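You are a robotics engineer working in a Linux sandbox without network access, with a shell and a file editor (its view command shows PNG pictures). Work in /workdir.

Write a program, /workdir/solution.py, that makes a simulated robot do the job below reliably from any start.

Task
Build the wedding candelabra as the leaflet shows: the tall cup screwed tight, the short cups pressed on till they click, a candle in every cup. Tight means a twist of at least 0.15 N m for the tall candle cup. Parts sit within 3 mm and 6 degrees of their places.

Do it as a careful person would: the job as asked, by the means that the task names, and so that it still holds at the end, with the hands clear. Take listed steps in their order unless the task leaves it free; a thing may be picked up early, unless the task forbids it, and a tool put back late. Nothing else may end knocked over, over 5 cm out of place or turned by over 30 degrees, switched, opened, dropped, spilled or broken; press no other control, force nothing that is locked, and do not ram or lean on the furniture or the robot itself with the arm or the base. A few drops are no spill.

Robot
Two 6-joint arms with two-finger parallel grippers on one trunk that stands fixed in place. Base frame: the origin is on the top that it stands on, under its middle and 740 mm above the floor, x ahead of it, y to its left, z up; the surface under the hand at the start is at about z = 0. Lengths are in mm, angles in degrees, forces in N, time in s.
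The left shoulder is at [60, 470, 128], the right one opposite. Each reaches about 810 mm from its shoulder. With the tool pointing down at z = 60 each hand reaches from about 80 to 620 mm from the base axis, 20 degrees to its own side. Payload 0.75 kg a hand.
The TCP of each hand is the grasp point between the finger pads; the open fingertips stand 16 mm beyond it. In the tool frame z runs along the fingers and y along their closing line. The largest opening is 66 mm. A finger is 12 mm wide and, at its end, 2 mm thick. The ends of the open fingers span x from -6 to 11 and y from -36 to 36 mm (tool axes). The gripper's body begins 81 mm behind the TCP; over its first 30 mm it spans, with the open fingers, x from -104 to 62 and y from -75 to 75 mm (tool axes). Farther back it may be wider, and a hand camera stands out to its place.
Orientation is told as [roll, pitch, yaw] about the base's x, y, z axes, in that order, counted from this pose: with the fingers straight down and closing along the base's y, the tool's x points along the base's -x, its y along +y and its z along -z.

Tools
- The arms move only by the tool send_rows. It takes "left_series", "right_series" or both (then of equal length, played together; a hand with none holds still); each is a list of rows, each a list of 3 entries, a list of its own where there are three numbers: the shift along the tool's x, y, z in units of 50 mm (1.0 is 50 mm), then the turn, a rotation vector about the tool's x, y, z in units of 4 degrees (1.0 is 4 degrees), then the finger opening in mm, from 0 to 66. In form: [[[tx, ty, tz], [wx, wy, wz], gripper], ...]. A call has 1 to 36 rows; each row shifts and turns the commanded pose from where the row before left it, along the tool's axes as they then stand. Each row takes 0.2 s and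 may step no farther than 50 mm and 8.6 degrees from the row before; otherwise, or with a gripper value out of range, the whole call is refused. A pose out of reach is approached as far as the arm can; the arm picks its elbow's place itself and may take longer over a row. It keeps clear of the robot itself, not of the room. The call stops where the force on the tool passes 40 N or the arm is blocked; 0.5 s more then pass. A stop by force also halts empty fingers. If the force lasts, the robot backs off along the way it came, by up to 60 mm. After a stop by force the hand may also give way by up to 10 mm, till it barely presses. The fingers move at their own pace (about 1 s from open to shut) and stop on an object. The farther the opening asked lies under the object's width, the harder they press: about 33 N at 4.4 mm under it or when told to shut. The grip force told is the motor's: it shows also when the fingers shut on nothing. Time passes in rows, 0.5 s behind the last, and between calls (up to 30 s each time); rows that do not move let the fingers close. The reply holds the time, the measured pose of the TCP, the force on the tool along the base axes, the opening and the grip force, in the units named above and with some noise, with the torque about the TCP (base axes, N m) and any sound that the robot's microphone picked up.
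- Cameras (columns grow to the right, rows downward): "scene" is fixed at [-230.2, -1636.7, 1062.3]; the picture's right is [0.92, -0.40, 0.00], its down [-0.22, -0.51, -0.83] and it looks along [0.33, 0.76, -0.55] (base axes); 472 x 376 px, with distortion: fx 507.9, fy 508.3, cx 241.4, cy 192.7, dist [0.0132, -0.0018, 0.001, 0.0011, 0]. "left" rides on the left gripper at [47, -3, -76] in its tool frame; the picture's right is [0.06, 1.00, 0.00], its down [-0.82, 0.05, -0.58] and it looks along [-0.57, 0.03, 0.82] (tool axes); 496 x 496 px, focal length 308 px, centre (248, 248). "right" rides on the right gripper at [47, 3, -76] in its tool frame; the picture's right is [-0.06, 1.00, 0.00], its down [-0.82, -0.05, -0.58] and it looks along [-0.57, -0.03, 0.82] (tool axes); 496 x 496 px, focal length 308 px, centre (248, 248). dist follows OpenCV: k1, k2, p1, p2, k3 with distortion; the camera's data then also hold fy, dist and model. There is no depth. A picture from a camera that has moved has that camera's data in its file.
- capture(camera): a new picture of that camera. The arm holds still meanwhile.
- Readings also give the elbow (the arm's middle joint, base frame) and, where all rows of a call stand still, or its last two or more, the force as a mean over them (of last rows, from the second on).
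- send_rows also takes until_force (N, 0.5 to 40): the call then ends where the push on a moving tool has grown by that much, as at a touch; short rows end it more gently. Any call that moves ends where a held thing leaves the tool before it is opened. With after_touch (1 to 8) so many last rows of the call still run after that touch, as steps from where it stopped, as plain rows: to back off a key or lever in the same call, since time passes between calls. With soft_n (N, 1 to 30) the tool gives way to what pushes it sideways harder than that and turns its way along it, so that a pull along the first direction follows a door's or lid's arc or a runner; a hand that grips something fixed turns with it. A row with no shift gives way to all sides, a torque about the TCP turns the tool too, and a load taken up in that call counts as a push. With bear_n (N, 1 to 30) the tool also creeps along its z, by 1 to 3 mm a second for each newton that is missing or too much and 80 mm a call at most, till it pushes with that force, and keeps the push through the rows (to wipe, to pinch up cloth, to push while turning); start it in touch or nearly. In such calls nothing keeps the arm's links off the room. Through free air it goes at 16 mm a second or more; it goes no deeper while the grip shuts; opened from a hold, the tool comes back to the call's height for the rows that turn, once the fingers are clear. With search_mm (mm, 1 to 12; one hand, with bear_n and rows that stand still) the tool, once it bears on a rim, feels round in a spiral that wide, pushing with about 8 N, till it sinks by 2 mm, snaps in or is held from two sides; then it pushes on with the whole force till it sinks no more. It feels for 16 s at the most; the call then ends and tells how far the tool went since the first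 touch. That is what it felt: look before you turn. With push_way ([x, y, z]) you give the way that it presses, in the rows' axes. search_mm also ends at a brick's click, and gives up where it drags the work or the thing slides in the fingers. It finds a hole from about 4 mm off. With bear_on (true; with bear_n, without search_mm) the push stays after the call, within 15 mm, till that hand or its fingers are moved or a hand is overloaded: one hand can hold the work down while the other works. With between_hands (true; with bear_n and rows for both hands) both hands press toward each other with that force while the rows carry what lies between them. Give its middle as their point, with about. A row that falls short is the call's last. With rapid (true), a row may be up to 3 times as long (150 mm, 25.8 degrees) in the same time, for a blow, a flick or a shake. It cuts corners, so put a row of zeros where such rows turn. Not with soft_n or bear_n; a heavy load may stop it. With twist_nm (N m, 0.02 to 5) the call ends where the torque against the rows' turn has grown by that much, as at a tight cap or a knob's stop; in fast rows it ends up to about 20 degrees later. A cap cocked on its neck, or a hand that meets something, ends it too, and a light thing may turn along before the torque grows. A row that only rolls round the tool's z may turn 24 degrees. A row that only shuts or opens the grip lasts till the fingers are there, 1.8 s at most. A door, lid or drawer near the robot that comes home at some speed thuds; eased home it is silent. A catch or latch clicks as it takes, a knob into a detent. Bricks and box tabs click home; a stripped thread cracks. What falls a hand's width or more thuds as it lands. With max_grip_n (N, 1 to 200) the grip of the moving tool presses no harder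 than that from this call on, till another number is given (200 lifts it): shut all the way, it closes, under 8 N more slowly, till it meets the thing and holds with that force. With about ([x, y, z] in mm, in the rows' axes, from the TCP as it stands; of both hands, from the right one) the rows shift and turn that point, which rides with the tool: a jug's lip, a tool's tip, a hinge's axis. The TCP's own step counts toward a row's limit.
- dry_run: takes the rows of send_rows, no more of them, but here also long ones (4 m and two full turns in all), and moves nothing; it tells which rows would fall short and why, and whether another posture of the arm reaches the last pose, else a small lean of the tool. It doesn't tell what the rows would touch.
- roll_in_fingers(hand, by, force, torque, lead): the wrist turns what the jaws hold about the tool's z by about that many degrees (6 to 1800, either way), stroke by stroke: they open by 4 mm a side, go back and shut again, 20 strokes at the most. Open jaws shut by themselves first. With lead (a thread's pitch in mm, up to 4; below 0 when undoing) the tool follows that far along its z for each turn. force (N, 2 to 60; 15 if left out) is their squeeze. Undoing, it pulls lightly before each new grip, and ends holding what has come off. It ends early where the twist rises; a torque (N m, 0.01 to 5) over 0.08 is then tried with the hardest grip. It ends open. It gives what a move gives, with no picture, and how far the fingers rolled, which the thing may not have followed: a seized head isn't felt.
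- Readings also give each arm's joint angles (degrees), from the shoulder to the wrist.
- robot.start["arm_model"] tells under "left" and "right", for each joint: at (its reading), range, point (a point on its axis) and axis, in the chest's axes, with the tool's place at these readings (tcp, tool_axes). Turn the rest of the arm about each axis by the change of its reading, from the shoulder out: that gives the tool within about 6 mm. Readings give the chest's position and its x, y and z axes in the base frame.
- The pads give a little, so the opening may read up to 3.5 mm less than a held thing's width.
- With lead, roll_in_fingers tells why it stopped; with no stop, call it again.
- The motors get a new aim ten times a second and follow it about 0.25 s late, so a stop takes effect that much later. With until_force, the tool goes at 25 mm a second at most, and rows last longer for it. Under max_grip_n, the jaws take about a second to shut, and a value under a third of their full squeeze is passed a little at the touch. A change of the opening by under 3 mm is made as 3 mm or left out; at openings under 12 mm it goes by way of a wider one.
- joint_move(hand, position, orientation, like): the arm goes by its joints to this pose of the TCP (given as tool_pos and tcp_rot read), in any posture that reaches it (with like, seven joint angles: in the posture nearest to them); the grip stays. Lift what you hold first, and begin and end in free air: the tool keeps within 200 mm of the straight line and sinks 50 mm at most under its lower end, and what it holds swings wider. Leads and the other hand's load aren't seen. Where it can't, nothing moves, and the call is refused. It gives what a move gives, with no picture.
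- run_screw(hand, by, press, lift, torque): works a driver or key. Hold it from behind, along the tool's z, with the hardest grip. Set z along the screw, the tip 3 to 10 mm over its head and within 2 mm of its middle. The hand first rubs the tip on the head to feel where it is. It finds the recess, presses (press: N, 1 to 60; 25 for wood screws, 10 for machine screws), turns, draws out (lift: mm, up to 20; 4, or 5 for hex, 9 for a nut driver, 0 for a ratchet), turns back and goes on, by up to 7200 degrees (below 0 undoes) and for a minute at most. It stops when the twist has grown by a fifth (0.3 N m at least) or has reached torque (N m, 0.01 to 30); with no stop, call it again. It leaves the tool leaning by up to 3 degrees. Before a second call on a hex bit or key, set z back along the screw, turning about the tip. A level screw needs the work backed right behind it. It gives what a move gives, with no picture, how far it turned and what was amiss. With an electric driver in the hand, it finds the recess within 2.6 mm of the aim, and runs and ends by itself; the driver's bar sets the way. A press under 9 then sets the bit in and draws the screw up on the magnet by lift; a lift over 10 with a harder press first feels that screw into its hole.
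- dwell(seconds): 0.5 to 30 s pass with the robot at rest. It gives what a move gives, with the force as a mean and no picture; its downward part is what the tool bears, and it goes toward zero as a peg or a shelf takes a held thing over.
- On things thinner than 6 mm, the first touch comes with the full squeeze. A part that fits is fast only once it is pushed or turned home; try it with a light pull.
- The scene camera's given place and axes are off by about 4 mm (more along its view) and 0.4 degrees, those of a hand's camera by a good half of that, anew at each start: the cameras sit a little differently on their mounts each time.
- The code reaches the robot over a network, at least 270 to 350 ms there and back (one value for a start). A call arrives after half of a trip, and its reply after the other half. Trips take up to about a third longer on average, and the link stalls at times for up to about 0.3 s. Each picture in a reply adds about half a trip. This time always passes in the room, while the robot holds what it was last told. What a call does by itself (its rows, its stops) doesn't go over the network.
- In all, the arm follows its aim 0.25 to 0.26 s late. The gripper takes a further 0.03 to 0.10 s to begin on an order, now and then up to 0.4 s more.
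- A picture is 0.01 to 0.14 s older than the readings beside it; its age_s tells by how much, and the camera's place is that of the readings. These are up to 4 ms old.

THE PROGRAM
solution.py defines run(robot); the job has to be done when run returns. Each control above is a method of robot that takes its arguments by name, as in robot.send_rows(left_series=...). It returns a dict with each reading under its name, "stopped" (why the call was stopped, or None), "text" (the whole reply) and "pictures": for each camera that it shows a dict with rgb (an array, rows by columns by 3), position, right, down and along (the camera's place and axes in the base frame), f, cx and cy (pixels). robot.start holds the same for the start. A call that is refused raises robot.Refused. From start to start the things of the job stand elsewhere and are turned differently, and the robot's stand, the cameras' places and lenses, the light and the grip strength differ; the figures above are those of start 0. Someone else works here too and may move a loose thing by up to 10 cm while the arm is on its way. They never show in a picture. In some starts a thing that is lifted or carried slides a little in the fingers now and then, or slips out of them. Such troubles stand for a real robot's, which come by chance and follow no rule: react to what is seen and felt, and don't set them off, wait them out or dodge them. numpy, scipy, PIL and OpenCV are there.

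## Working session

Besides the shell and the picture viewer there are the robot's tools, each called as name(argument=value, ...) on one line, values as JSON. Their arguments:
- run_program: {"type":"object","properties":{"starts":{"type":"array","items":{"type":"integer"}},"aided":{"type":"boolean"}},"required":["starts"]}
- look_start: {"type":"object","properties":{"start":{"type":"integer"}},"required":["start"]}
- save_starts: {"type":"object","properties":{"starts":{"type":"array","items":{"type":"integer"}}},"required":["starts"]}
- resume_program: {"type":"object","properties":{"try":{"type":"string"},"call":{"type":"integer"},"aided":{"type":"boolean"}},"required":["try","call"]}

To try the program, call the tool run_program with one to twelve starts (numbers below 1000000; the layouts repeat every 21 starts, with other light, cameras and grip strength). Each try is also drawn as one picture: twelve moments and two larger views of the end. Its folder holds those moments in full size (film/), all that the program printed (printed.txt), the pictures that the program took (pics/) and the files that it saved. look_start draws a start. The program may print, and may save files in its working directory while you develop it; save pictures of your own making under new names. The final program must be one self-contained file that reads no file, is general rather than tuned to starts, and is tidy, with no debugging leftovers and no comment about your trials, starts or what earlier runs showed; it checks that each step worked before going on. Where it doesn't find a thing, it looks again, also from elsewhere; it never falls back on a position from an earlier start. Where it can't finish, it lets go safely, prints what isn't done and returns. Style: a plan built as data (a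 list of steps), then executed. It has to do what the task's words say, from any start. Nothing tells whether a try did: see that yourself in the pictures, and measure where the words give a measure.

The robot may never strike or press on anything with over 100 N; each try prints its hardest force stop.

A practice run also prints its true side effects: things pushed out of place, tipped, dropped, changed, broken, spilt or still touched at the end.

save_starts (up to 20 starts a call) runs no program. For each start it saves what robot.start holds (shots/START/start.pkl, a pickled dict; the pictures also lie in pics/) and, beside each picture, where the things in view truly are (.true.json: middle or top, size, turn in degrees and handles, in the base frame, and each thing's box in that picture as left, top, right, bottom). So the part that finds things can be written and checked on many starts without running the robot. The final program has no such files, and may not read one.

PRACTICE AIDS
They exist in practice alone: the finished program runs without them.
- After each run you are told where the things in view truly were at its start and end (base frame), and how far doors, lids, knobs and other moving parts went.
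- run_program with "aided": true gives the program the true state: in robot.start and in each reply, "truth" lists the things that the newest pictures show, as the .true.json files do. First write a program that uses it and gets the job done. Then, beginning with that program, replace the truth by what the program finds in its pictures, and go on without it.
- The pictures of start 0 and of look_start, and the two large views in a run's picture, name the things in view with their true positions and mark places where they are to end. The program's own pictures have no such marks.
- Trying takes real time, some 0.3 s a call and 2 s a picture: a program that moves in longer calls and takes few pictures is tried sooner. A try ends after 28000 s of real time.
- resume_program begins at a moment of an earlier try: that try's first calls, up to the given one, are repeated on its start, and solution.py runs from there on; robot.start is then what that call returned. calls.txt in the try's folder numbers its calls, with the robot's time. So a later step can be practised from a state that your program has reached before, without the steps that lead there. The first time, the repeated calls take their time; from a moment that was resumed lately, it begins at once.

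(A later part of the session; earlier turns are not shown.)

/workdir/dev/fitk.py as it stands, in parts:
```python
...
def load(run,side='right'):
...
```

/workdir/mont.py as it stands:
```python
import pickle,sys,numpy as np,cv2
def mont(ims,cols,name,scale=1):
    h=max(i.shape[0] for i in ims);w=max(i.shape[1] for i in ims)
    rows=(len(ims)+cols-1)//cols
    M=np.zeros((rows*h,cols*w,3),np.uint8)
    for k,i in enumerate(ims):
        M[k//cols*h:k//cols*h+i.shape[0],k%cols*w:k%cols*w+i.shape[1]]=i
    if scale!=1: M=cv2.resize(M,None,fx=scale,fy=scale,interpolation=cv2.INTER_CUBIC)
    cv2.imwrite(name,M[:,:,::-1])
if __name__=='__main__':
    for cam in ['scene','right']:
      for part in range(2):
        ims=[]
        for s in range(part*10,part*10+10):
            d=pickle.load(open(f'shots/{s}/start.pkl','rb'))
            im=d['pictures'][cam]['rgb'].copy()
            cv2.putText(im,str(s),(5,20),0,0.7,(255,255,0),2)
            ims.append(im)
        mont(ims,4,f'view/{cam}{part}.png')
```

View /workdir/runs/008_start16/film.png

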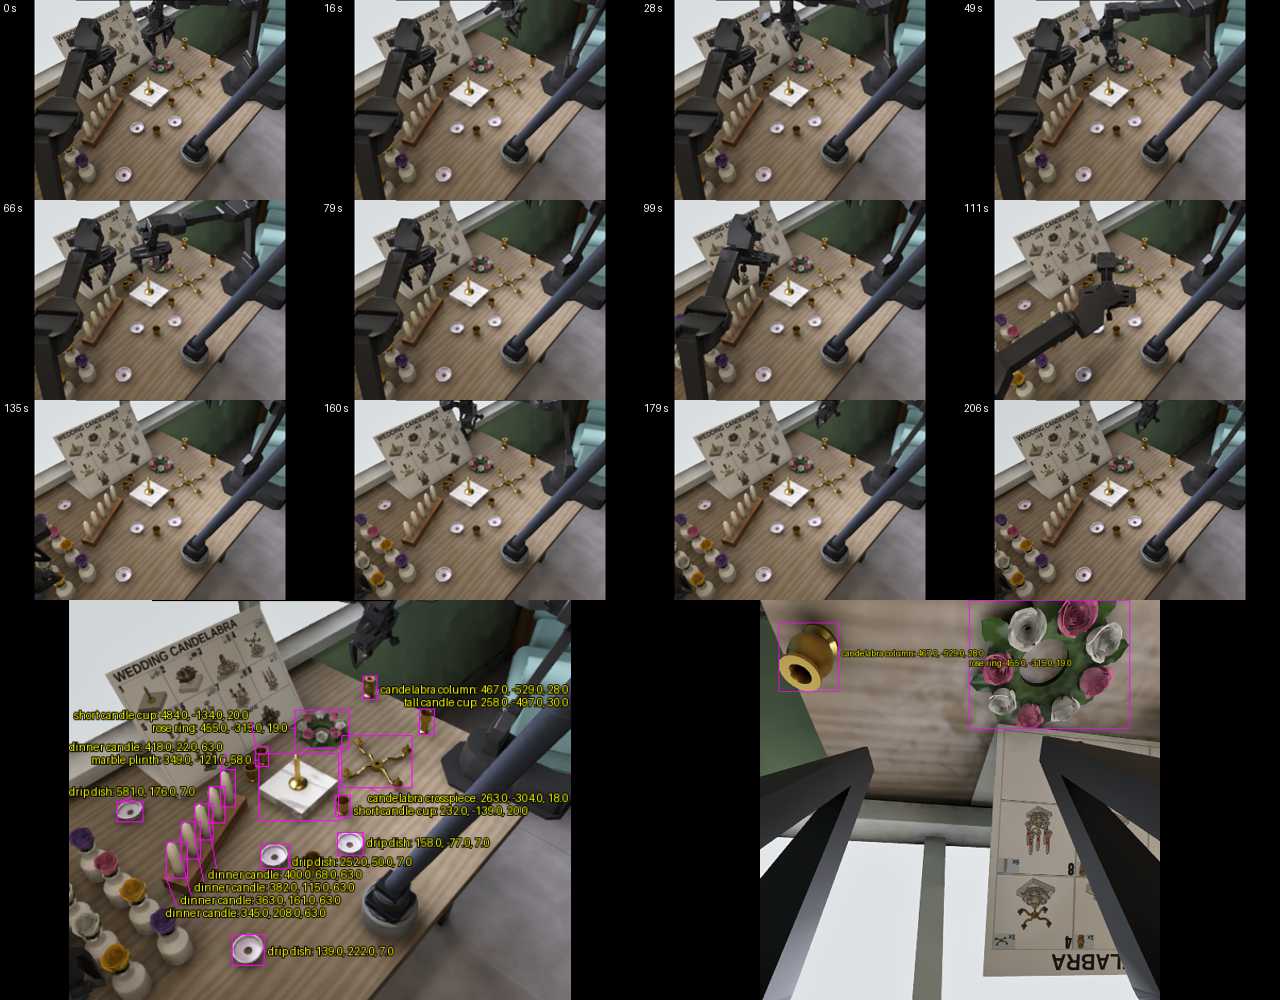

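```bash
cd /workdir; python3 - <<'E'
exec(open('solution.py').read())
import re
np.set_printoptions(suppress=True,precision=1,linewidth=200)
for st in (0,1,3,11,13,16,18):
  D=pickle.load(open(f'runs/008_start{st}/log.pkl','rb'))
  for i,(t,s,p,r) in enumerate(D['log']):
    ex=[l for l in r['text'].split('\n') if not re.match(r'(left_|right_|clock|chest|truth)',l) and l.strip() and not re.match(r'^\d+ rows? ',l)]
    if (st==0 and i==0): print(r['text'][:600])
    ex=[l for l in ex if len(l)>40]
    if ex: print(st,i,t,s,r[s+'_tool_pos'],r[s+'_joint angles'],[l[:200] for l in ex][:2])
E
grep -n -i -E "short|reach|clear" runs/008_start0/calls.txt | head; sed -n 1,3p runs/008_start0/calls.txt | cut -c1-300
```

```text
clock: 3.3
left_tool_pos: [396.6, 470.4, 260.2]
left_tcp_rot: [0.0, 0.6, -0.1]
left_contact_force: [0.2, 0.3, 0.9]
left_moment: [-0.02, 0.1, 0.0]
left_finger_gap: 66.0
left_finger_force: 0.2
left_joint angles: [-0.1, -3.7, 0.0, 88.2, 0.0, 96.1, -0.2]
left_elbow: [99.9, 470.0, 431.2]
right_tool_pos: [103.5, -713.8, 261.2]
right_tcp_rot: [1.1, 20.4, -74.3]
right_contact_force: [-0.6, 4.2, -3.6]
right_moment: [-0.1, -0.04, -0.01]
right_finger_gap: 66.0
right_finger_force: 0.0
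right_joint angles: [-79.3, -7.9, 0.0, 95.0, -0.7, 113.3, -5.0]
right_elbow: [62.8, -488.0, 433.0]
right joints allow a tu
0 0 st right [103.5, -713.8, 261.2] [-79.3, -7.9, 0.0, 95.0, -0.7, 113.3, -5.0] ["right joints allow a turn about the tool's z of: [180.0, -170.0]"]
0 1 st2 right [141.6, -703.9, 261.3] [-72.2, -7.9, 0.0, 95.0, 1.9, 113.4, 3.2] ["right joints allow a turn about the tool's z of: [170.0, -170.0]"]
0 2 st right [275.1, -593.1, 263.1] [-29.2, -8.1, 0.0, 94.7, -0.8, 113.4, -4.0] ["right joints allow a turn about the tool's z of: [180.0, -170.0]"]
0 3 st2 right [293.4, -558.3, 264.1] [-21.9, -7.8, 0.0, 94.3, 1.6, 113.4, 3.4] ["right joints allow a turn about the tool's z of: [170.0, -170.0]"]
0 4 st right [291.6, -383.7, 263.7] [21.4, -8.3, 0.0, 94.8, -1.4, 113.4, -3.6] ["right joints allow a turn about the tool's z of: [170.0, -170.0]"]
0 5 st2 right [276.7, -348.1, 263.7] [28.6, -8.0, 0.0, 94.5, 1.0, 113.4, 3.9] ["right joints allow a turn about the tool's z of: [170.0, -180.0]"]
0 6 st right [163.4, -243.4, 263.4] [66.6, -7.7, 0.0, 94.4, -1.6, 113.7, -3.3] ["right joints allow a turn about the tool's z of: [170.0, -170.0]"]
0 7 st2 right [126.7, -229.2, 263.6] [74.0, -7.6, 0.0, 94.2, 0.7, 113.6, 4.3] ["right joints allow a turn about the tool's z of: [170.0, -180.0]"]
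0 8 st right [179.5, -91.8, 261.6] [73.0, 12.3, 0.0, 67.8, -1.0, 106.0, -2.3] ["right joints allow a turn about the tool's z of: [170.0, -170.0]"]
0 9 st2 right [145.0, -80.9, 261.4] [78.0, 12.6, 0.0, 67.4, -0.6, 106.0, 2.8] ["right joints allow a turn about the tool's z of: [170.0, -170.0]"]
0 10 st right [344.3, -160.3, 264.1] [47.9, 17.3, 0.0, 60.0, -0.9, 108.0, -2.7] ["right joints allow a turn about the tool's z of: [170.0, -170.0]"]
0 11 st2 right [316.6, -136.6, 263.7] [52.6, 17.5, 0.0, 59.7, -0.4, 108.3, 2.7] ["right joints allow a turn about the tool's z of: [170.0, -170.0]"]
0 12 st right [448.8, -311.7, 263.7] [22.5, 17.1, 0.0, 60.3, -0.7, 107.8, -3.0] ["right joints allow a turn about the tool's z of: [170.0, -170.0]"]
0 13 st2 right [432.9, -275.6, 263.9] [27.7, 17.2, 0.0, 60.1, -0.3, 107.9, 2.6] ["right joints allow a turn about the tool's z of: [170.0, -170.0]"]
0 14 st right [460.8, -489.7, 262.4] [-2.6, 12.9, 0.0, 66.7, -0.4, 105.9, -2.7] ["right joints allow a turn about the tool's z of: [170.0, -170.0]"]
0 15 st2 right [461.3, -452.0, 262.7] [2.6, 13.0, 0.0, 66.5, 0.0, 105.9, 2.6] ["right joints allow a turn about the tool's z of: [170.0, -170.0]"]
0 16 st right [393.9, -684.1, 264.0] [-32.7, 11.7, 0.0, 68.1, 0.0, 105.3, -2.5] ["right joints allow a turn about the tool's z of: [170.0, -170.0]"]
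0 17 st2 right [413.7, -652.4, 265.0] [-27.5, 12.0, 0.0, 67.5, 0.4, 105.6, 2.8] ["right joints allow a turn about the tool's z of: [170.0, -170.0]"]
0 18 orbit right [346.3, -336.2, 205.9] [25.2, -7.6, 0.0, 102.9, -0.3, 85.4, 0.5] ["right joints allow a turn about the tool's z of: [170.0, -170.0]"]
0 19 orbit right [352.1, -347.8, 223.5] [23.0, -7.6, 0.0, 99.6, -0.5, 88.7, -47.1] ["right joints allow a turn about the tool's z of: [220.0, -120.0]"]
0 20 orbit right [373.2, -375.7, 208.4] [11.1, -6.3, 0.0, 101.5, 9.4, 84.7, -95.1] ["right joints allow a turn about the tool's z of: [270.0, -80.0]"]
0 21 orbit right [299.9, -463.7, 219.0] [-22.6, -27.0, 0.0, 122.6, 29.6, 84.0, -91.1] ["right joints allow a turn about the tool's z of: [260.0, -80.0]"]
0 22 orbit right [182.3, -417.1, 239.7] [6.3, -68.7, 0.0, 136.9, 11.4, 79.0, -19.2] ["right hand out of reach, approached as far as the arm can: row 6 (row 6: the arm can't take that pose from this posture; short by 5.0 mm and 2.0 degrees)", "right joints allow a turn about the tool's z of: [200.0, -160.0]"]
0 23 orbit right [182.2, -415.6, 238.9] [17.6, -68.9, 0.0, 137.1, 4.4, 77.2, -8.0] ["right hand out of reach, approached as far as the arm can: row 1 (row 1: the arm can't take that pose from this posture; short by 19.0 mm and 6.0 degrees)", "right joints allow a turn about the tool's z of: [180.0, -170.0]"]
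0 24 orbit right [269.0, -340.1, 230.0] [39.9, -28.9, 0.0, 118.2, -10.1, 80.1, 54.6] ["right joints allow a turn about the tool's z of: [120.0, -230.0]"]
0 25 orbit right [330.7, -344.8, 240.0] [24.7, -8.1, 0.0, 97.0, 0.2, 96.4, 4.0] ["right joints allow a turn about the tool's z of: [170.0, -170.0]"]
0 26 orbit right [232.7, -356.5, 246.0] [53.7, -39.7, 0.0, 123.8, -21.3, 83.6, -10.7] ["right joints allow a turn about the tool's z of: [180.0, -160.0]"]
0 27 orbit right [363.7, -417.6, 255.0] [0.8, -2.7, 0.0, 90.0, 14.4, 104.3, -64.3] ["right joints allow a turn about the tool's z of: [240.0, -110.0]"]
0 28 st left [309.1, 303.6, 265.1] [33.8, -4.9, 0.0, 89.1, -0.1, 105.3, 4.0] ["left joints allow a turn about the tool's z of: [170.0, -170.0]"]
0 29 st2 left [327.7, 336.4, 266.0] [27.2, -4.9, 0.0, 88.9, -0.9, 105.5, -3.1] ["left joints allow a turn about the tool's z of: [170.0, -170.0]"]
0 30 st left [215.6, 213.6, 265.3] [58.7, -1.3, 0.0, 85.8, 0.1, 110.4, 3.8] ["left joints allow a turn about the tool's z of: [170.0, -170.0]"]
0 31 st2 left [246.6, 235.2, 265.4] [52.4, -1.3, 0.0, 85.8, -1.5, 110.5, -2.8] ["left joints allow a turn about the tool's z of: [170.0, -170.0]"]
0 32 st left [103.0, 172.6, 256.8] [81.9, -3.6, 0.0, 89.4, -0.2, 105.6, 4.0] ["left joints allow a turn about the tool's z of: [180.0, -170.0]"]
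0 33 st2 left [140.3, 180.4, 257.1] [75.3, -3.6, 0.0, 89.4, -1.2, 105.6, -2.8] ["left joints allow a turn about the tool's z of: [170.0, -170.0]"]
0 34 st left [154.5, 40.6, 259.6] [78.0, 22.1, 0.0, 53.5, -1.0, 109.9, 2.7] ["left joints allow a turn about the tool's z of: [170.0, -170.0]"]
0 35 st2 left [191.8, 50.3, 260.9] [73.1, 22.2, 0.0, 53.0, -1.3, 110.2, -2.3] ["left joints allow a turn about the tool's z of: [170.0, -170.0]"]
0 36 st left [295.1, 98.2, 263.6] [58.0, 22.2, 0.0, 52.5, -0.7, 110.5, 2.2] ["left joints allow a turn about the tool's z of: [170.0, -170.0]"]
0 37 st2 left [327.9, 118.9, 265.0] [53.0, 22.7, 0.0, 51.4, -0.9, 111.1, -2.4] ["left joints allow a turn about the tool's z of: [170.0, -170.0]"]
0 38 st left [408.2, 199.9, 263.1] [38.0, 22.6, 0.0, 51.9, -0.6, 110.9, 2.6] ["left joints allow a turn about the tool's z of: [170.0, -170.0]"]
0 39 st2 left [430.3, 231.0, 264.0] [33.1, 22.6, 0.0, 51.7, -0.7, 111.0, -2.0] ["left joints allow a turn about the tool's z of: [170.0, -170.0]"]
0 40 orbit left [275.7, -104.3, 265.5] [69.7, 33.6, 0.0, 39.7, -1.0, 73.0, 0.3] ["left joints allow a turn about the tool's z of: [170.0, -170.0]"]
0 41 orbit left [169.9, -112.7, 247.8] [87.0, 28.4, 0.0, 53.8, -25.4, 68.5, 39.9] ["left joints allow a turn about the tool's z of: [210.0, -130.0]"]
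0 42 orbit left [356.7, -37.3, 270.5] [52.3, 26.4, 0.0, 53.1, 23.7, 69.1, -39.3] ["left joints allow a turn about the tool's z of: [130.0, -210.0]"]
0 43 orbit left [214.4, 59.0, 272.4] [69.7, -12.1, 0.0, 106.6, -1.0, 39.1, 0.4] ["left joints allow a turn about the tool's z of: [170.0, -170.0]"]
0 44 orbit left [133.9, -11.8, 288.4] [91.6, 1.7, 0.0, 87.7, -31.5, 56.8, 46.1] ["left joints allow a turn about the tool's z of: [220.0, -130.0]"]
0 45 orbit left [319.2, 57.5, 294.5] [48.3, 1.4, 0.0, 86.5, 28.8, 57.2, -44.6] ["left joints allow a turn about the tool's z of: [130.0, -220.0]"]
0 46 orbit2 left [222.2, 4.9, 235.6] [71.2, 25.4, 0.0, 52.8, -1.0, 97.1, 0.0] ["left joints allow a turn about the tool's z of: [170.0, -170.0]"]
0 47 orbit2 left [171.0, -25.8, 228.8] [81.4, 31.3, 0.0, 44.9, -10.4, 101.0, 67.9] ["left joints allow a turn about the tool's z of: [240.0, -100.0]"]
0 48 orbit2 left [98.9, 77.2, 229.4] [96.7, -4.2, 0.0, 99.7, -26.6, 70.7, 61.4] ["left joints allow a turn about the tool's z of: [230.0, -110.0]"]
0 49 orbit2 left [268.7, 139.2, 238.9] [46.0, -6.5, 0.0, 100.3, 25.1, 69.6, -60.3] ["left joints allow a turn about the tool's z of: [110.0, -230.0]"]
0 50 orbit2 left [280.8, 10.6, 230.9] [61.0, 31.5, 0.0, 44.0, 8.6, 101.1, -67.7] ["left joints allow a turn about the tool's z of: [100.0, -240.0]"]
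0 51 orbit2 left [294.7, 50.4, 211.2] [52.1, 23.3, 0.0, 63.3, 21.2, 92.5, -19.6] ["left joints allow a turn about the tool's z of: [150.0, -190.0]"]
0 52 orbit2 left [135.7, -1.8, 223.3] [90.2, 21.7, 0.0, 64.0, -22.8, 92.2, 19.4] ["left joints allow a turn about the tool's z of: [190.0, -150.0]"]
1 0 st right [104.2, -716.1, 256.1] [-79.4, -7.2, 0.0, 95.4, -0.6, 112.8, -4.8] ["right joints allow a turn about the tool's z of: [180.0, -170.0]"]
1 1 st2 right [141.4, -705.9, 257.0] [-72.4, -7.1, 0.0, 95.2, 2.0, 113.2, 2.7] ["right joints allow a turn about the tool's z of: [170.0, -170.0]"]
1 2 st right [277.8, -594.0, 262.6] [-29.6, -7.5, 0.0, 94.2, -0.1, 113.5, -4.7] ["right joints allow a turn about the tool's z of: [180.0, -170.0]"]
1 3 st2 right [294.1, -560.0, 263.4] [-22.6, -7.4, 0.0, 94.1, 2.2, 113.6, 2.4] ["right joints allow a turn about the tool's z of: [170.0, -170.0]"]
1 4 st right [293.0, -385.2, 267.3] [20.6, -8.5, 0.0, 94.2, -0.8, 113.6, -4.5] ["right joints allow a turn about the tool's z of: [180.0, -170.0]"]
1 5 st2 right [277.9, -350.0, 266.7] [27.8, -8.4, 0.0, 94.2, 1.4, 113.4, 3.0] ["right joints allow a turn about the tool's z of: [170.0, -170.0]"]
1 6 st right [163.7, -246.0, 265.3] [66.4, -8.6, 0.0, 94.7, -1.6, 113.3, -3.8] ["right joints allow a turn about the tool's z of: [170.0, -170.0]"]
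1 7 st2 right [129.0, -232.8, 265.5] [73.4, -8.6, 0.0, 94.8, 0.5, 113.3, 3.5] ["right joints allow a turn about the tool's z of: [170.0, -170.0]"]
1 8 st right [179.4, -93.7, 268.6] [72.6, 11.4, 0.0, 67.5, -0.5, 106.1, -2.3] ["right joints allow a turn about the tool's z of: [170.0, -170.0]"]
1 9 st2 right [146.3, -80.9, 269.5] [77.7, 11.9, 0.0, 66.7, -0.4, 106.0, 2.7] ["right joints allow a turn about the tool's z of: [170.0, -170.0]"]
1 10 st right [342.6, -161.5, 270.5] [47.6, 16.5, 0.0, 59.8, -0.2, 108.3, -2.6] ["right joints allow a turn about the tool's z of: [170.0, -170.0]"]
1 11 st2 right [315.4, -136.6, 269.6] [52.5, 16.9, 0.0, 59.4, 0.0, 108.3, 2.5] ["right joints allow a turn about the tool's z of: [170.0, -170.0]"]
1 12 st right [450.1, -312.7, 265.5] [21.8, 16.7, 0.0, 60.5, 0.4, 107.2, -3.1] ["right joints allow a turn about the tool's z of: [170.0, -170.0]"]
1 13 st2 right [434.2, -277.1, 266.0] [27.0, 16.9, 0.0, 60.2, 0.6, 107.4, 2.0] ["right joints allow a turn about the tool's z of: [170.0, -170.0]"]
1 14 st right [463.1, -489.5, 254.2] [-3.1, 13.7, 0.0, 67.2, 0.8, 105.3, -3.1] ["right joints allow a turn about the tool's z of: [170.0, -170.0]"]
1 15 st2 right [464.1, -453.1, 256.6] [1.9, 13.7, 0.0, 66.8, 1.0, 105.4, 2.2] ["right joints allow a turn about the tool's z of: [170.0, -170.0]"]
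1 16 st right [399.3, -685.9, 257.3] [-32.9, 13.1, 0.0, 67.5, 1.0, 105.1, -2.8] ["right joints allow a turn about the tool's z of: [170.0, -170.0]"]
1 17 st2 right [416.4, -656.4, 257.6] [-28.2, 13.1, 0.0, 67.4, 1.2, 105.1, 2.1] ["right joints allow a turn about the tool's z of: [170.0, -170.0]"]
1 18 orbit right [355.6, -134.1, 212.9] [48.5, 17.3, 0.0, 69.7, 0.3, 92.5, 0.3] ["right joints allow a turn about the tool's z of: [170.0, -170.0]"]
1 19 orbit right [368.0, -140.6, 231.8] [46.9, 18.5, 0.0, 64.1, 0.0, 96.9, -46.5] ["right joints allow a turn about the tool's z of: [220.0, -120.0]"]
1 20 orbit right [396.9, -159.4, 210.1] [38.3, 19.0, 0.0, 68.2, 9.9, 91.8, -89.8] ["right joints allow a turn about the tool's z of: [260.0, -80.0]"]
1 21 orbit right [366.5, -267.7, 213.2] [18.4, -5.9, 0.0, 104.8, 29.9, 73.5, -77.2] ["right joints allow a turn about the tool's z of: [250.0, -90.0]"]
1 22 orbit right [234.9, -272.5, 240.9] [48.3, -40.7, 0.0, 128.8, 0.3, 56.9, -0.5] ["right joints allow a turn about the tool's z of: [170.0, -170.0]"]
1 23 orbit right [220.3, -147.7, 221.4] [78.8, -8.6, 0.0, 106.3, -29.8, 72.9, 76.4] ["right joints allow a turn about the tool's z of: [90.0, -250.0]"]
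1 24 orbit right [326.9, -95.7, 206.7] [59.0, 19.5, 0.0, 68.1, -10.3, 91.7, 89.7] ["right joints allow a turn about the tool's z of: [80.0, -260.0]"]
1 25 orbit right [385.1, -121.3, 212.4] [44.2, 31.0, 0.0, 48.5, 7.0, 107.5, 42.2] ["right joints allow a turn about the tool's z of: [130.0, -210.0]"]
1 26 orbit right [286.9, -101.1, 213.8] [67.6, 15.7, 0.0, 74.2, -20.2, 93.3, 19.4] ["right joints allow a turn about the tool's z of: [150.0, -190.0]"]
1 27 orbit right [397.9, -201.6, 224.8] [29.0, 14.1, 0.0, 74.6, 20.8, 92.7, -19.7] ["right joints allow a turn about the tool's z of: [190.0, -150.0]"]
1 28 st left [313.0, 299.9, 261.9] [33.2, -3.2, 0.0, 88.0, 1.2, 105.7, 3.4] ["left joints allow a turn about the tool's z of: [170.0, -170.0]"]
1 29 st2 left [332.9, 334.6, 261.8] [26.3, -3.2, 0.0, 88.0, 0.1, 105.9, -3.7] ["left joints allow a turn about the tool's z of: [170.0, -170.0]"]
1 30 st left [214.7, 215.1, 264.0] [58.4, -2.0, 0.0, 86.7, 0.6, 109.7, 3.8] ["left joints allow a turn about the tool's z of: [170.0, -170.0]"]
1 31 st2 left [245.5, 235.5, 264.5] [52.2, -1.8, 0.0, 86.4, -0.9, 109.9, -2.8] ["left joints allow a turn about the tool's z of: [170.0, -170.0]"]
1 32 st left [104.7, 173.7, 260.1] [81.4, -3.8, 0.0, 89.1, 0.0, 105.9, 3.6] ["left joints allow a turn about the tool's z of: [170.0, -170.0]"]
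1 33 st2 left [141.9, 180.3, 260.4] [74.9, -3.7, 0.0, 88.9, -1.0, 105.8, -3.2] ["left joints allow a turn about the tool's z of: [170.0, -170.0]"]
1 34 st left [156.4, 42.8, 265.1] [77.4, 21.5, 0.0, 53.3, -0.2, 110.0, 2.2] ["left joints allow a turn about the tool's z of: [170.0, -170.0]"]
1 35 st2 left [191.1, 52.3, 266.7] [72.7, 21.7, 0.0, 52.7, -0.4, 110.7, -2.5] ["left joints allow a turn about the tool's z of: [170.0, -170.0]"]
1 36 st left [295.3, 98.4, 266.6] [57.7, 22.2, 0.0, 51.9, 0.0, 110.9, 2.3] ["left joints allow a turn about the tool's z of: [170.0, -170.0]"]
1 37 st2 left [328.0, 120.3, 267.5] [52.6, 22.4, 0.0, 51.3, -0.2, 111.1, -2.6] ["left joints allow a turn about the tool's z of: [170.0, -170.0]"]
1 38 st left [409.0, 199.3, 265.3] [37.6, 22.9, 0.0, 51.1, 0.4, 111.2, 2.5] ["left joints allow a turn about the tool's z of: [170.0, -170.0]"]
1 39 st2 left [432.5, 231.2, 265.0] [32.6, 23.0, 0.0, 50.9, 0.1, 111.2, -2.3] ["left joints allow a turn about the tool's z of: [170.0, -170.0]"]
1 40 orbit left [262.0, 87.2, 264.4] [62.2, -7.2, 0.0, 97.8, -0.2, 55.5, 0.0] ["left joints allow a turn about the tool's z of: [170.0, -170.0]"]
1 41 orbit left [151.2, 76.9, 277.1] [90.8, -10.1, 0.0, 100.9, -32.7, 63.9, 56.3] ["left joints allow a turn about the tool's z of: [230.0, -110.0]"]
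< truncated lines 114-294 >
...6.6, 0.0, 60.2, -0.4, 107.9, -2.6] ["right joints allow a turn about the tool's z of: [170.0, -170.0]"]
16 11 st2 right [314.2, -137.3, 267.5] [52.6, 16.7, 0.0, 60.1, -0.2, 108.0, 2.4] ["right joints allow a turn about the tool's z of: [170.0, -170.0]"]
16 12 st right [447.4, -310.5, 268.0] [22.4, 16.8, 0.0, 59.9, 0.0, 108.1, -2.4] ["right joints allow a turn about the tool's z of: [170.0, -170.0]"]
16 13 st2 right [432.3, -277.7, 267.9] [27.2, 16.8, 0.0, 60.0, 0.3, 108.1, 2.4] ["right joints allow a turn about the tool's z of: [170.0, -170.0]"]
16 14 st right [458.0, -490.4, 259.0] [-3.1, 12.6, 0.0, 67.8, 0.4, 105.7, -2.9] ["right joints allow a turn about the tool's z of: [170.0, -170.0]"]
16 15 st2 right [458.5, -451.8, 262.1] [2.3, 12.6, 0.0, 67.2, 0.7, 106.0, 2.5] ["right joints allow a turn about the tool's z of: [170.0, -170.0]"]
16 16 st right [394.6, -687.7, 260.4] [-33.4, 12.5, 0.0, 67.7, 0.8, 105.4, -3.2] ["right joints allow a turn about the tool's z of: [170.0, -170.0]"]
16 17 st2 right [413.6, -656.8, 260.9] [-28.5, 12.6, 0.0, 67.5, 1.3, 105.5, 1.7] ["right joints allow a turn about the tool's z of: [170.0, -170.0]"]
16 18 orbit right [340.1, -133.1, 210.1] [50.3, 15.5, 0.0, 72.8, -0.2, 91.6, 0.4] ["right joints allow a turn about the tool's z of: [170.0, -170.0]"]
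16 19 orbit right [349.1, -141.2, 228.7] [48.8, 15.6, 0.0, 69.1, -0.2, 95.0, -46.5] ["right joints allow a turn about the tool's z of: [220.0, -120.0]"]
16 20 orbit right [378.5, -156.9, 209.1] [40.1, 16.8, 0.0, 71.7, 9.8, 90.9, -90.0] ["right joints allow a turn about the tool's z of: [260.0, -80.0]"]
16 21 orbit right [351.7, -268.5, 214.2] [19.1, -8.0, 0.0, 106.8, 29.6, 74.3, -77.7] ["right joints allow a turn about the tool's z of: [250.0, -90.0]"]
16 22 orbit right [221.4, -276.2, 240.0] [50.6, -43.2, 0.0, 130.1, -0.6, 58.1, 0.3] ["right joints allow a turn about the tool's z of: [170.0, -170.0]"]
16 23 orbit right [203.2, -151.2, 220.3] [81.8, -10.1, 0.0, 108.0, -30.0, 73.7, 77.6] ["right joints allow a turn about the tool's z of: [90.0, -250.0]"]
16 24 orbit right [305.4, -98.4, 205.2] [61.1, 16.8, 0.0, 72.5, -10.1, 90.6, 90.1] ["right joints allow a turn about the tool's z of: [80.0, -260.0]"]
16 25 orbit right [365.0, -119.8, 210.3] [46.2, 27.7, 0.0, 54.4, 6.6, 105.2, 42.1] ["right joints allow a turn about the tool's z of: [130.0, -210.0]"]
16 26 orbit right [268.0, -103.1, 213.0] [70.0, 13.7, 0.0, 77.4, -20.5, 92.7, 20.2] ["right joints allow a turn about the tool's z of: [150.0, -190.0]"]
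16 27 orbit right [379.7, -201.3, 224.4] [30.4, 11.5, 0.0, 78.2, 20.5, 92.1, -20.3] ["right joints allow a turn about the tool's z of: [190.0, -150.0]"]
16 28 st left [313.5, 300.6, 261.5] [33.1, -3.4, 0.0, 88.2, 1.1, 105.5, 3.4] ["left joints allow a turn about the tool's z of: [170.0, -170.0]"]
16 29 st2 left [332.8, 335.8, 261.4] [26.2, -3.4, 0.0, 88.3, 0.0, 105.7, -3.9] ["left joints allow a turn about the tool's z of: [170.0, -170.0]"]
16 30 st left [216.9, 215.6, 266.2] [58.0, -2.0, 0.0, 86.2, 0.4, 109.9, 3.1] ["left joints allow a turn about the tool's z of: [170.0, -170.0]"]
16 31 st2 left [248.3, 238.1, 266.9] [51.6, -2.0, 0.0, 86.1, -1.0, 110.0, -3.7] ["left joints allow a turn about the tool's z of: [170.0, -170.0]"]
16 32 st left [102.1, 172.0, 261.2] [81.9, -3.6, 0.0, 88.7, 0.1, 106.1, 4.0] ["left joints allow a turn about the tool's z of: [180.0, -170.0]"]
16 33 st2 left [139.0, 179.9, 261.9] [75.3, -3.8, 0.0, 88.6, -0.9, 106.1, -2.8] ["left joints allow a turn about the tool's z of: [170.0, -170.0]"]
16 34 st left [154.6, 42.3, 267.2] [77.7, 21.2, 0.0, 53.3, -0.4, 109.9, 2.6] ["left joints allow a turn about the tool's z of: [170.0, -170.0]"]
16 35 st2 left [190.2, 51.1, 268.5] [73.0, 21.6, 0.0, 52.4, -0.5, 110.5, -2.3] ["left joints allow a turn about the tool's z of: [170.0, -170.0]"]
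16 36 st left [294.9, 99.2, 269.0] [57.6, 21.8, 0.0, 51.9, 0.0, 110.8, 2.4] ["left joints allow a turn about the tool's z of: [170.0, -170.0]"]
16 37 st2 left [326.9, 121.5, 269.3] [52.6, 21.9, 0.0, 51.8, -0.1, 110.9, -2.4] ["left joints allow a turn about the tool's z of: [170.0, -170.0]"]
16 38 st left [407.1, 201.0, 263.1] [37.6, 21.9, 0.0, 53.0, 0.3, 110.2, 2.4] ["left joints allow a turn about the tool's z of: [170.0, -170.0]"]
16 39 st2 left [430.1, 233.0, 263.4] [32.5, 22.0, 0.0, 52.9, 0.2, 110.2, -2.5] ["left joints allow a turn about the tool's z of: [170.0, -170.0]"]
16 40 orbit left [244.7, 92.3, 265.9] [64.1, -9.5, 0.0, 99.9, -0.4, 55.7, 0.1] ["left joints allow a turn about the tool's z of: [170.0, -170.0]"]
16 41 orbit left [138.3, 83.3, 272.3] [93.0, -11.5, 0.0, 103.2, -33.4, 63.9, 57.3] ["left joints allow a turn about the tool's z of: [230.0, -110.0]"]
16 42 orbit left [315.1, 172.2, 276.5] [34.9, -12.3, 0.0, 103.3, 33.1, 63.9, -57.5] ["left joints allow a turn about the tool's z of: [110.0, -230.0]"]
16 43 orbit left [163.4, 257.0, 285.0] [64.5, -53.4, 0.0, 131.2, -0.5, 54.0, 0.2] ["left joints allow a turn about the tool's z of: [170.0, -170.0]"]
16 44 orbit left [91.6, 176.0, 295.3] [108.5, -30.9, 0.0, 117.3, -40.6, 71.5, 64.8] ["left joints allow a turn about the tool's z of: [240.0, -110.0]"]
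16 45 orbit left [270.8, 266.5, 296.5] [19.2, -31.6, 0.0, 117.5, 40.3, 71.6, -65.3] ["left joints allow a turn about the tool's z of: [110.0, -240.0]"]
16 46 orbit2 left [123.1, 269.9, 240.3] [73.0, -32.3, 0.0, 117.4, -0.6, 89.0, 0.6] ["left joints allow a turn about the tool's z of: [170.0, -170.0]"]
16 47 orbit2 left [72.6, 239.5, 234.9] [96.1, -25.9, 0.0, 114.5, -10.6, 89.8, 83.3] ["left joints allow a turn about the tool's z of: [250.0, -90.0]"]
16 48 orbit2 left [1.4, 345.3, 240.6] [157.8, -41.3, 0.0, 127.7, -29.1, 106.1, 109.8] ["left joints allow a turn about the tool's z of: [280.0, -60.0]"]
16 49 orbit2 left [168.7, 401.4, 241.8] [165.1, -92.8, 0.0, 129.3, -35.5, 125.7, 39.3] ['left hand out of reach, approached as far as the arm can: row 9 (row 9: joint 5 at its end (1 is at the shoulder); short by 7.0 mm and 2.0 degrees)', "left joints allow a turn about the tool's z of: [210.0, -130.0]"]
16 50 orbit2 left [168.6, 400.5, 242.2] [165.6, -93.0, 0.0, 129.2, -35.5, 125.8, 39.4] ['left hand out of reach, approached as far as the arm can: row 1 (row 1: joint 5 at its end (1 is at the shoulder); short by 20.0 mm and 6.0 degrees)', "left joints allow a turn about the tool's z of: [210.0, -130.0]"]
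16 51 orbit2 left [158.0, 422.7, 230.4] [149.7, -100.1, 0.0, 132.5, -30.1, 115.9, 68.4] ['left hand out of reach, approached as far as the arm can: row 9 (row 9: joint 2 at its end (1 is at the shoulder); short by 5.0 mm and 6.0 degrees)', "left joints allow a turn about the tool's z of: [240.0, -100.0]"]
16 52 orbit2 left [95.0, 379.8, 241.0] [165.8, -73.6, 0.0, 134.5, -32.3, 116.1, 94.8] ['left hand out of reach, approached as far as the arm can: row 3 (row 3: joint 1 at its end (1 is at the shoulder); short by 4.0 mm and 1.0 degrees)', "left joints allow a turn about the tool's z of: [270.0, -100.0]"]
18 0 st right [104.8, -715.1, 264.1] [-79.3, -7.7, 0.0, 94.2, -0.5, 113.7, -4.6] ["right joints allow a turn about the tool's z of: [180.0, -170.0]"]
18 1 st2 right [141.6, -705.5, 264.7] [-72.4, -7.6, 0.0, 94.1, 2.0, 113.9, 2.9] ["right joints allow a turn about the tool's z of: [170.0, -170.0]"]
18 2 st right [276.8, -592.2, 266.7] [-28.8, -8.0, 0.0, 93.9, -0.7, 113.9, -3.7] ["right joints allow a turn about the tool's z of: [170.0, -170.0]"]
18 3 st2 right [294.6, -559.1, 267.4] [-21.9, -7.7, 0.0, 93.5, 1.5, 113.8, 3.4] ["right joints allow a turn about the tool's z of: [170.0, -170.0]"]
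18 4 st right [293.8, -382.1, 266.7] [21.8, -7.9, 0.0, 93.8, -1.5, 113.8, -3.2] ["right joints allow a turn about the tool's z of: [170.0, -170.0]"]
18 5 st2 right [277.6, -347.5, 266.9] [28.8, -7.9, 0.0, 93.8, 0.8, 113.8, 4.1] ["right joints allow a turn about the tool's z of: [170.0, -180.0]"]
18 6 st right [165.3, -242.0, 263.1] [66.6, -7.3, 0.0, 94.0, -2.0, 113.6, -3.2] ["right joints allow a turn about the tool's z of: [170.0, -170.0]"]
18 7 st2 right [127.8, -228.3, 264.7] [74.0, -7.3, 0.0, 93.7, 0.5, 113.9, 4.3] ["right joints allow a turn about the tool's z of: [170.0, -180.0]"]
18 8 st right [185.1, -88.8, 263.4] [72.3, 13.3, 0.0, 66.0, -1.0, 106.7, -2.9] ["right joints allow a turn about the tool's z of: [170.0, -170.0]"]
18 9 st2 right [148.4, -77.5, 263.2] [77.6, 13.3, 0.0, 66.0, -0.7, 106.3, 2.4] ["right joints allow a turn about the tool's z of: [170.0, -170.0]"]
18 10 st right [345.3, -161.4, 264.0] [47.7, 17.1, 0.0, 60.3, -1.0, 107.6, -2.6] ["right joints allow a turn about the tool's z of: [170.0, -170.0]"]
18 11 st2 right [315.0, -135.2, 262.8] [53.0, 17.3, 0.0, 60.3, -0.7, 107.6, 2.7] ["right joints allow a turn about the tool's z of: [170.0, -170.0]"]
18 12 st right [446.3, -309.9, 262.8] [22.8, 16.3, 0.0, 61.6, -0.7, 106.9, -2.3] ["right joints allow a turn about the tool's z of: [170.0, -170.0]"]
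18 13 st2 right [431.1, -275.4, 264.7] [27.9, 16.7, 0.0, 60.7, -0.4, 107.5, 2.7] ["right joints allow a turn about the tool's z of: [170.0, -170.0]"]
18 14 st right [460.8, -490.8, 258.5] [-2.8, 13.1, 0.0, 67.2, -0.3, 105.6, -2.8] ["right joints allow a turn about the tool's z of: [170.0, -170.0]"]
18 15 st2 right [460.6, -452.8, 258.7] [2.5, 13.1, 0.0, 67.2, 0.0, 105.6, 2.4] ["right joints allow a turn about the tool's z of: [170.0, -170.0]"]
18 16 st right [396.3, -686.4, 264.1] [-32.9, 12.3, 0.0, 67.2, 0.3, 105.5, -2.9] ["right joints allow a turn about the tool's z of: [170.0, -170.0]"]
18 17 st2 right [416.8, -651.8, 264.6] [-27.4, 12.4, 0.0, 66.9, 0.8, 105.6, 2.6] ["right joints allow a turn about the tool's z of: [170.0, -170.0]"]
18 18 orbit right [317.8, -152.7, 206.7] [51.2, 9.7, 0.0, 81.6, -0.6, 88.9, 0.4] ["right joints allow a turn about the tool's z of: [170.0, -170.0]"]
18 19 orbit right [326.2, -158.8, 225.1] [49.7, 9.9, 0.0, 77.8, -0.6, 92.5, -46.2] ["right joints allow a turn about the tool's z of: [220.0, -120.0]"]
18 20 orbit right [356.7, -176.5, 205.7] [40.3, 11.0, 0.0, 80.6, 9.1, 88.3, -91.1] ["right joints allow a turn about the tool's z of: [260.0, -80.0]"]
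18 21 orbit right [330.6, -288.6, 216.1] [17.1, -13.0, 0.0, 111.3, 28.9, 75.6, -80.1] ["right joints allow a turn about the tool's z of: [250.0, -90.0]"]
18 22 orbit right [200.8, -297.2, 239.2] [51.2, -49.2, 0.0, 132.5, -0.5, 62.2, -0.3] ["right joints allow a turn about the tool's z of: [170.0, -170.0]"]
18 23 orbit right [182.2, -171.2, 217.6] [85.3, -14.0, 0.0, 112.3, -30.3, 75.4, 80.1] ["right joints allow a turn about the tool's z of: [90.0, -250.0]"]
18 24 orbit right [281.9, -118.3, 201.8] [62.9, 11.2, 0.0, 81.2, -10.8, 88.4, 91.6] ["right joints allow a turn about the tool's z of: [80.0, -260.0]"]
18 25 orbit right [342.7, -138.7, 207.0] [46.8, 20.7, 0.0, 66.3, 5.9, 100.5, 41.5] ["right joints allow a turn about the tool's z of: [130.0, -210.0]"]
18 26 orbit right [244.5, -122.0, 208.8] [72.4, 8.9, 0.0, 85.0, -20.7, 91.3, 22.7] ["right joints allow a turn about the tool's z of: [150.0, -190.0]"]
18 27 orbit right [356.5, -218.8, 222.5] [30.3, 6.2, 0.0, 85.6, 19.6, 90.9, -21.7] ["right joints allow a turn about the tool's z of: [190.0, -150.0]"]
18 28 st left [313.5, 300.5, 259.7] [33.3, -3.5, 0.0, 88.6, 0.7, 104.9, 3.5] ["left joints allow a turn about the tool's z of: [170.0, -170.0]"]
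18 29 st2 left [331.2, 335.3, 260.6] [26.6, -3.8, 0.0, 88.8, -0.4, 105.3, -3.4] ["left joints allow a turn about the tool's z of: [170.0, -170.0]"]
18 30 st left [216.0, 217.4, 268.0] [58.1, -2.2, 0.0, 86.2, 0.3, 110.3, 3.4] ["left joints allow a turn about the tool's z of: [170.0, -170.0]"]
18 31 st2 left [246.7, 238.3, 268.0] [51.8, -2.1, 0.0, 86.1, -1.1, 110.3, -3.5] ["left joints allow a turn about the tool's z of: [170.0, -170.0]"]
18 32 st left [106.5, 174.9, 261.4] [81.2, -4.3, 0.0, 89.3, -0.3, 105.7, 3.2] ["left joints allow a turn about the tool's z of: [170.0, -170.0]"]
18 33 st2 left [140.3, 180.5, 262.3] [75.2, -4.2, 0.0, 89.0, -1.1, 105.6, -3.1] ["left joints allow a turn about the tool's z of: [170.0, -170.0]"]
18 34 st left [153.7, 40.5, 266.8] [78.0, 22.2, 0.0, 51.9, -0.7, 110.9, 2.9] ["left joints allow a turn about the tool's z of: [170.0, -170.0]"]
18 35 st2 left [189.2, 49.0, 266.6] [73.3, 22.4, 0.0, 51.6, -0.8, 111.0, -2.0] ["left joints allow a turn about the tool's z of: [170.0, -170.0]"]
18 36 st left [294.6, 97.2, 265.9] [57.9, 22.8, 0.0, 51.2, -0.3, 111.5, 2.3] ["left joints allow a turn about the tool's z of: [170.0, -170.0]"]
18 37 st2 left [327.7, 119.2, 262.8] [52.8, 22.8, 0.0, 51.7, -0.5, 111.0, -2.5] ["left joints allow a turn about the tool's z of: [170.0, -170.0]"]
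18 38 st left [408.3, 197.1, 265.3] [38.1, 23.1, 0.0, 50.8, -0.1, 111.3, 2.6] ["left joints allow a turn about the tool's z of: [170.0, -170.0]"]
18 39 st2 left [431.6, 229.2, 259.2] [33.0, 23.1, 0.0, 52.0, -0.2, 110.5, -2.1] ["left joints allow a turn about the tool's z of: [170.0, -170.0]"]
18 40 orbit left [231.3, 76.2, 266.5] [66.9, -7.9, 0.0, 98.0, -1.1, 55.9, 0.5] ["left joints allow a turn about the tool's z of: [170.0, -170.0]"]
18 41 orbit left [121.9, 73.8, 275.4] [95.4, -10.5, 0.0, 101.9, -33.4, 63.7, 57.1] ["left joints allow a turn about the tool's z of: [230.0, -110.0]"]
18 42 orbit left [303.2, 152.9, 277.5] [38.9, -11.1, 0.0, 101.7, 31.8, 63.5, -55.7] ["left joints allow a turn about the tool's z of: [120.0, -230.0]"]
18 43 orbit left [155.0, 246.7, 287.9] [68.0, -52.1, 0.0, 130.3, -1.6, 53.4, 1.7] ["left joints allow a turn about the tool's z of: [170.0, -170.0]"]
18 44 orbit left [80.5, 168.3, 296.0] [109.8, -29.6, 0.0, 116.2, -40.1, 71.0, 63.7] ["left joints allow a turn about the tool's z of: [240.0, -110.0]"]
18 45 orbit left [264.3, 248.8, 297.3] [23.7, -30.2, 0.0, 116.4, 39.7, 70.5, -63.9] ["left joints allow a turn about the tool's z of: [110.0, -230.0]"]
18 46 orbit2 left [171.3, 234.2, 238.9] [65.1, -22.3, 0.0, 110.5, -0.5, 86.2, 0.2] ["left joints allow a turn about the tool's z of: [170.0, -170.0]"]
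18 47 orbit2 left [123.8, 198.2, 233.5] [84.3, -16.9, 0.0, 107.4, -10.6, 87.5, 79.7] ["left joints allow a turn about the tool's z of: [250.0, -90.0]"]
18 48 orbit2 left [41.2, 292.8, 242.5] [130.7, -38.7, 0.0, 125.9, -30.7, 95.9, 93.4] ["left joints allow a turn about the tool's z of: [260.0, -80.0]"]
18 49 orbit2 left [205.2, 370.8, 239.0] [-0.7, -40.2, 0.0, 127.1, 30.4, 94.8, -93.4] ["left joints allow a turn about the tool's z of: [80.0, -260.0]"]
18 50 orbit2 left [230.1, 244.4, 233.2] [46.1, -16.6, 0.0, 107.2, 9.8, 86.8, -78.9] ["left joints allow a turn about the tool's z of: [90.0, -250.0]"]
18 51 orbit2 left [241.8, 284.2, 227.7] [29.0, -18.1, 0.0, 111.7, 21.8, 90.6, -38.5] ["left joints allow a turn about the tool's z of: [130.0, -210.0]"]
18 52 orbit2 left [87.0, 218.0, 225.4] [101.6, -19.3, 0.0, 113.5, -22.7, 90.4, 39.3] ["left joints allow a turn about the tool's z of: [210.0, -130.0]"]
1 3.3 s send_rows
2 3.6 s capture
3 5.0 s send_rows
```

```bash
cd /workdir
python3 - <<'E'
import pickle
from mont import mont
D=pickle.load(open('runs/008_start16/log.pkl','rb'))['log']
ims=[l[2]['rgb'] for l in D if l[0]=='st']
for s in (0,1,3,11,13,18):
    D=pickle.load(open(f'runs/008_start{s}/log.pkl','rb'))['log']
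    ims+=[D[10][2]['rgb']] if s!=0 else [D[12][2]['rgb']]
ims=ims[:21]
mont(ims,7,'view/a.png',.55)
E
```

```text
(no output)
```

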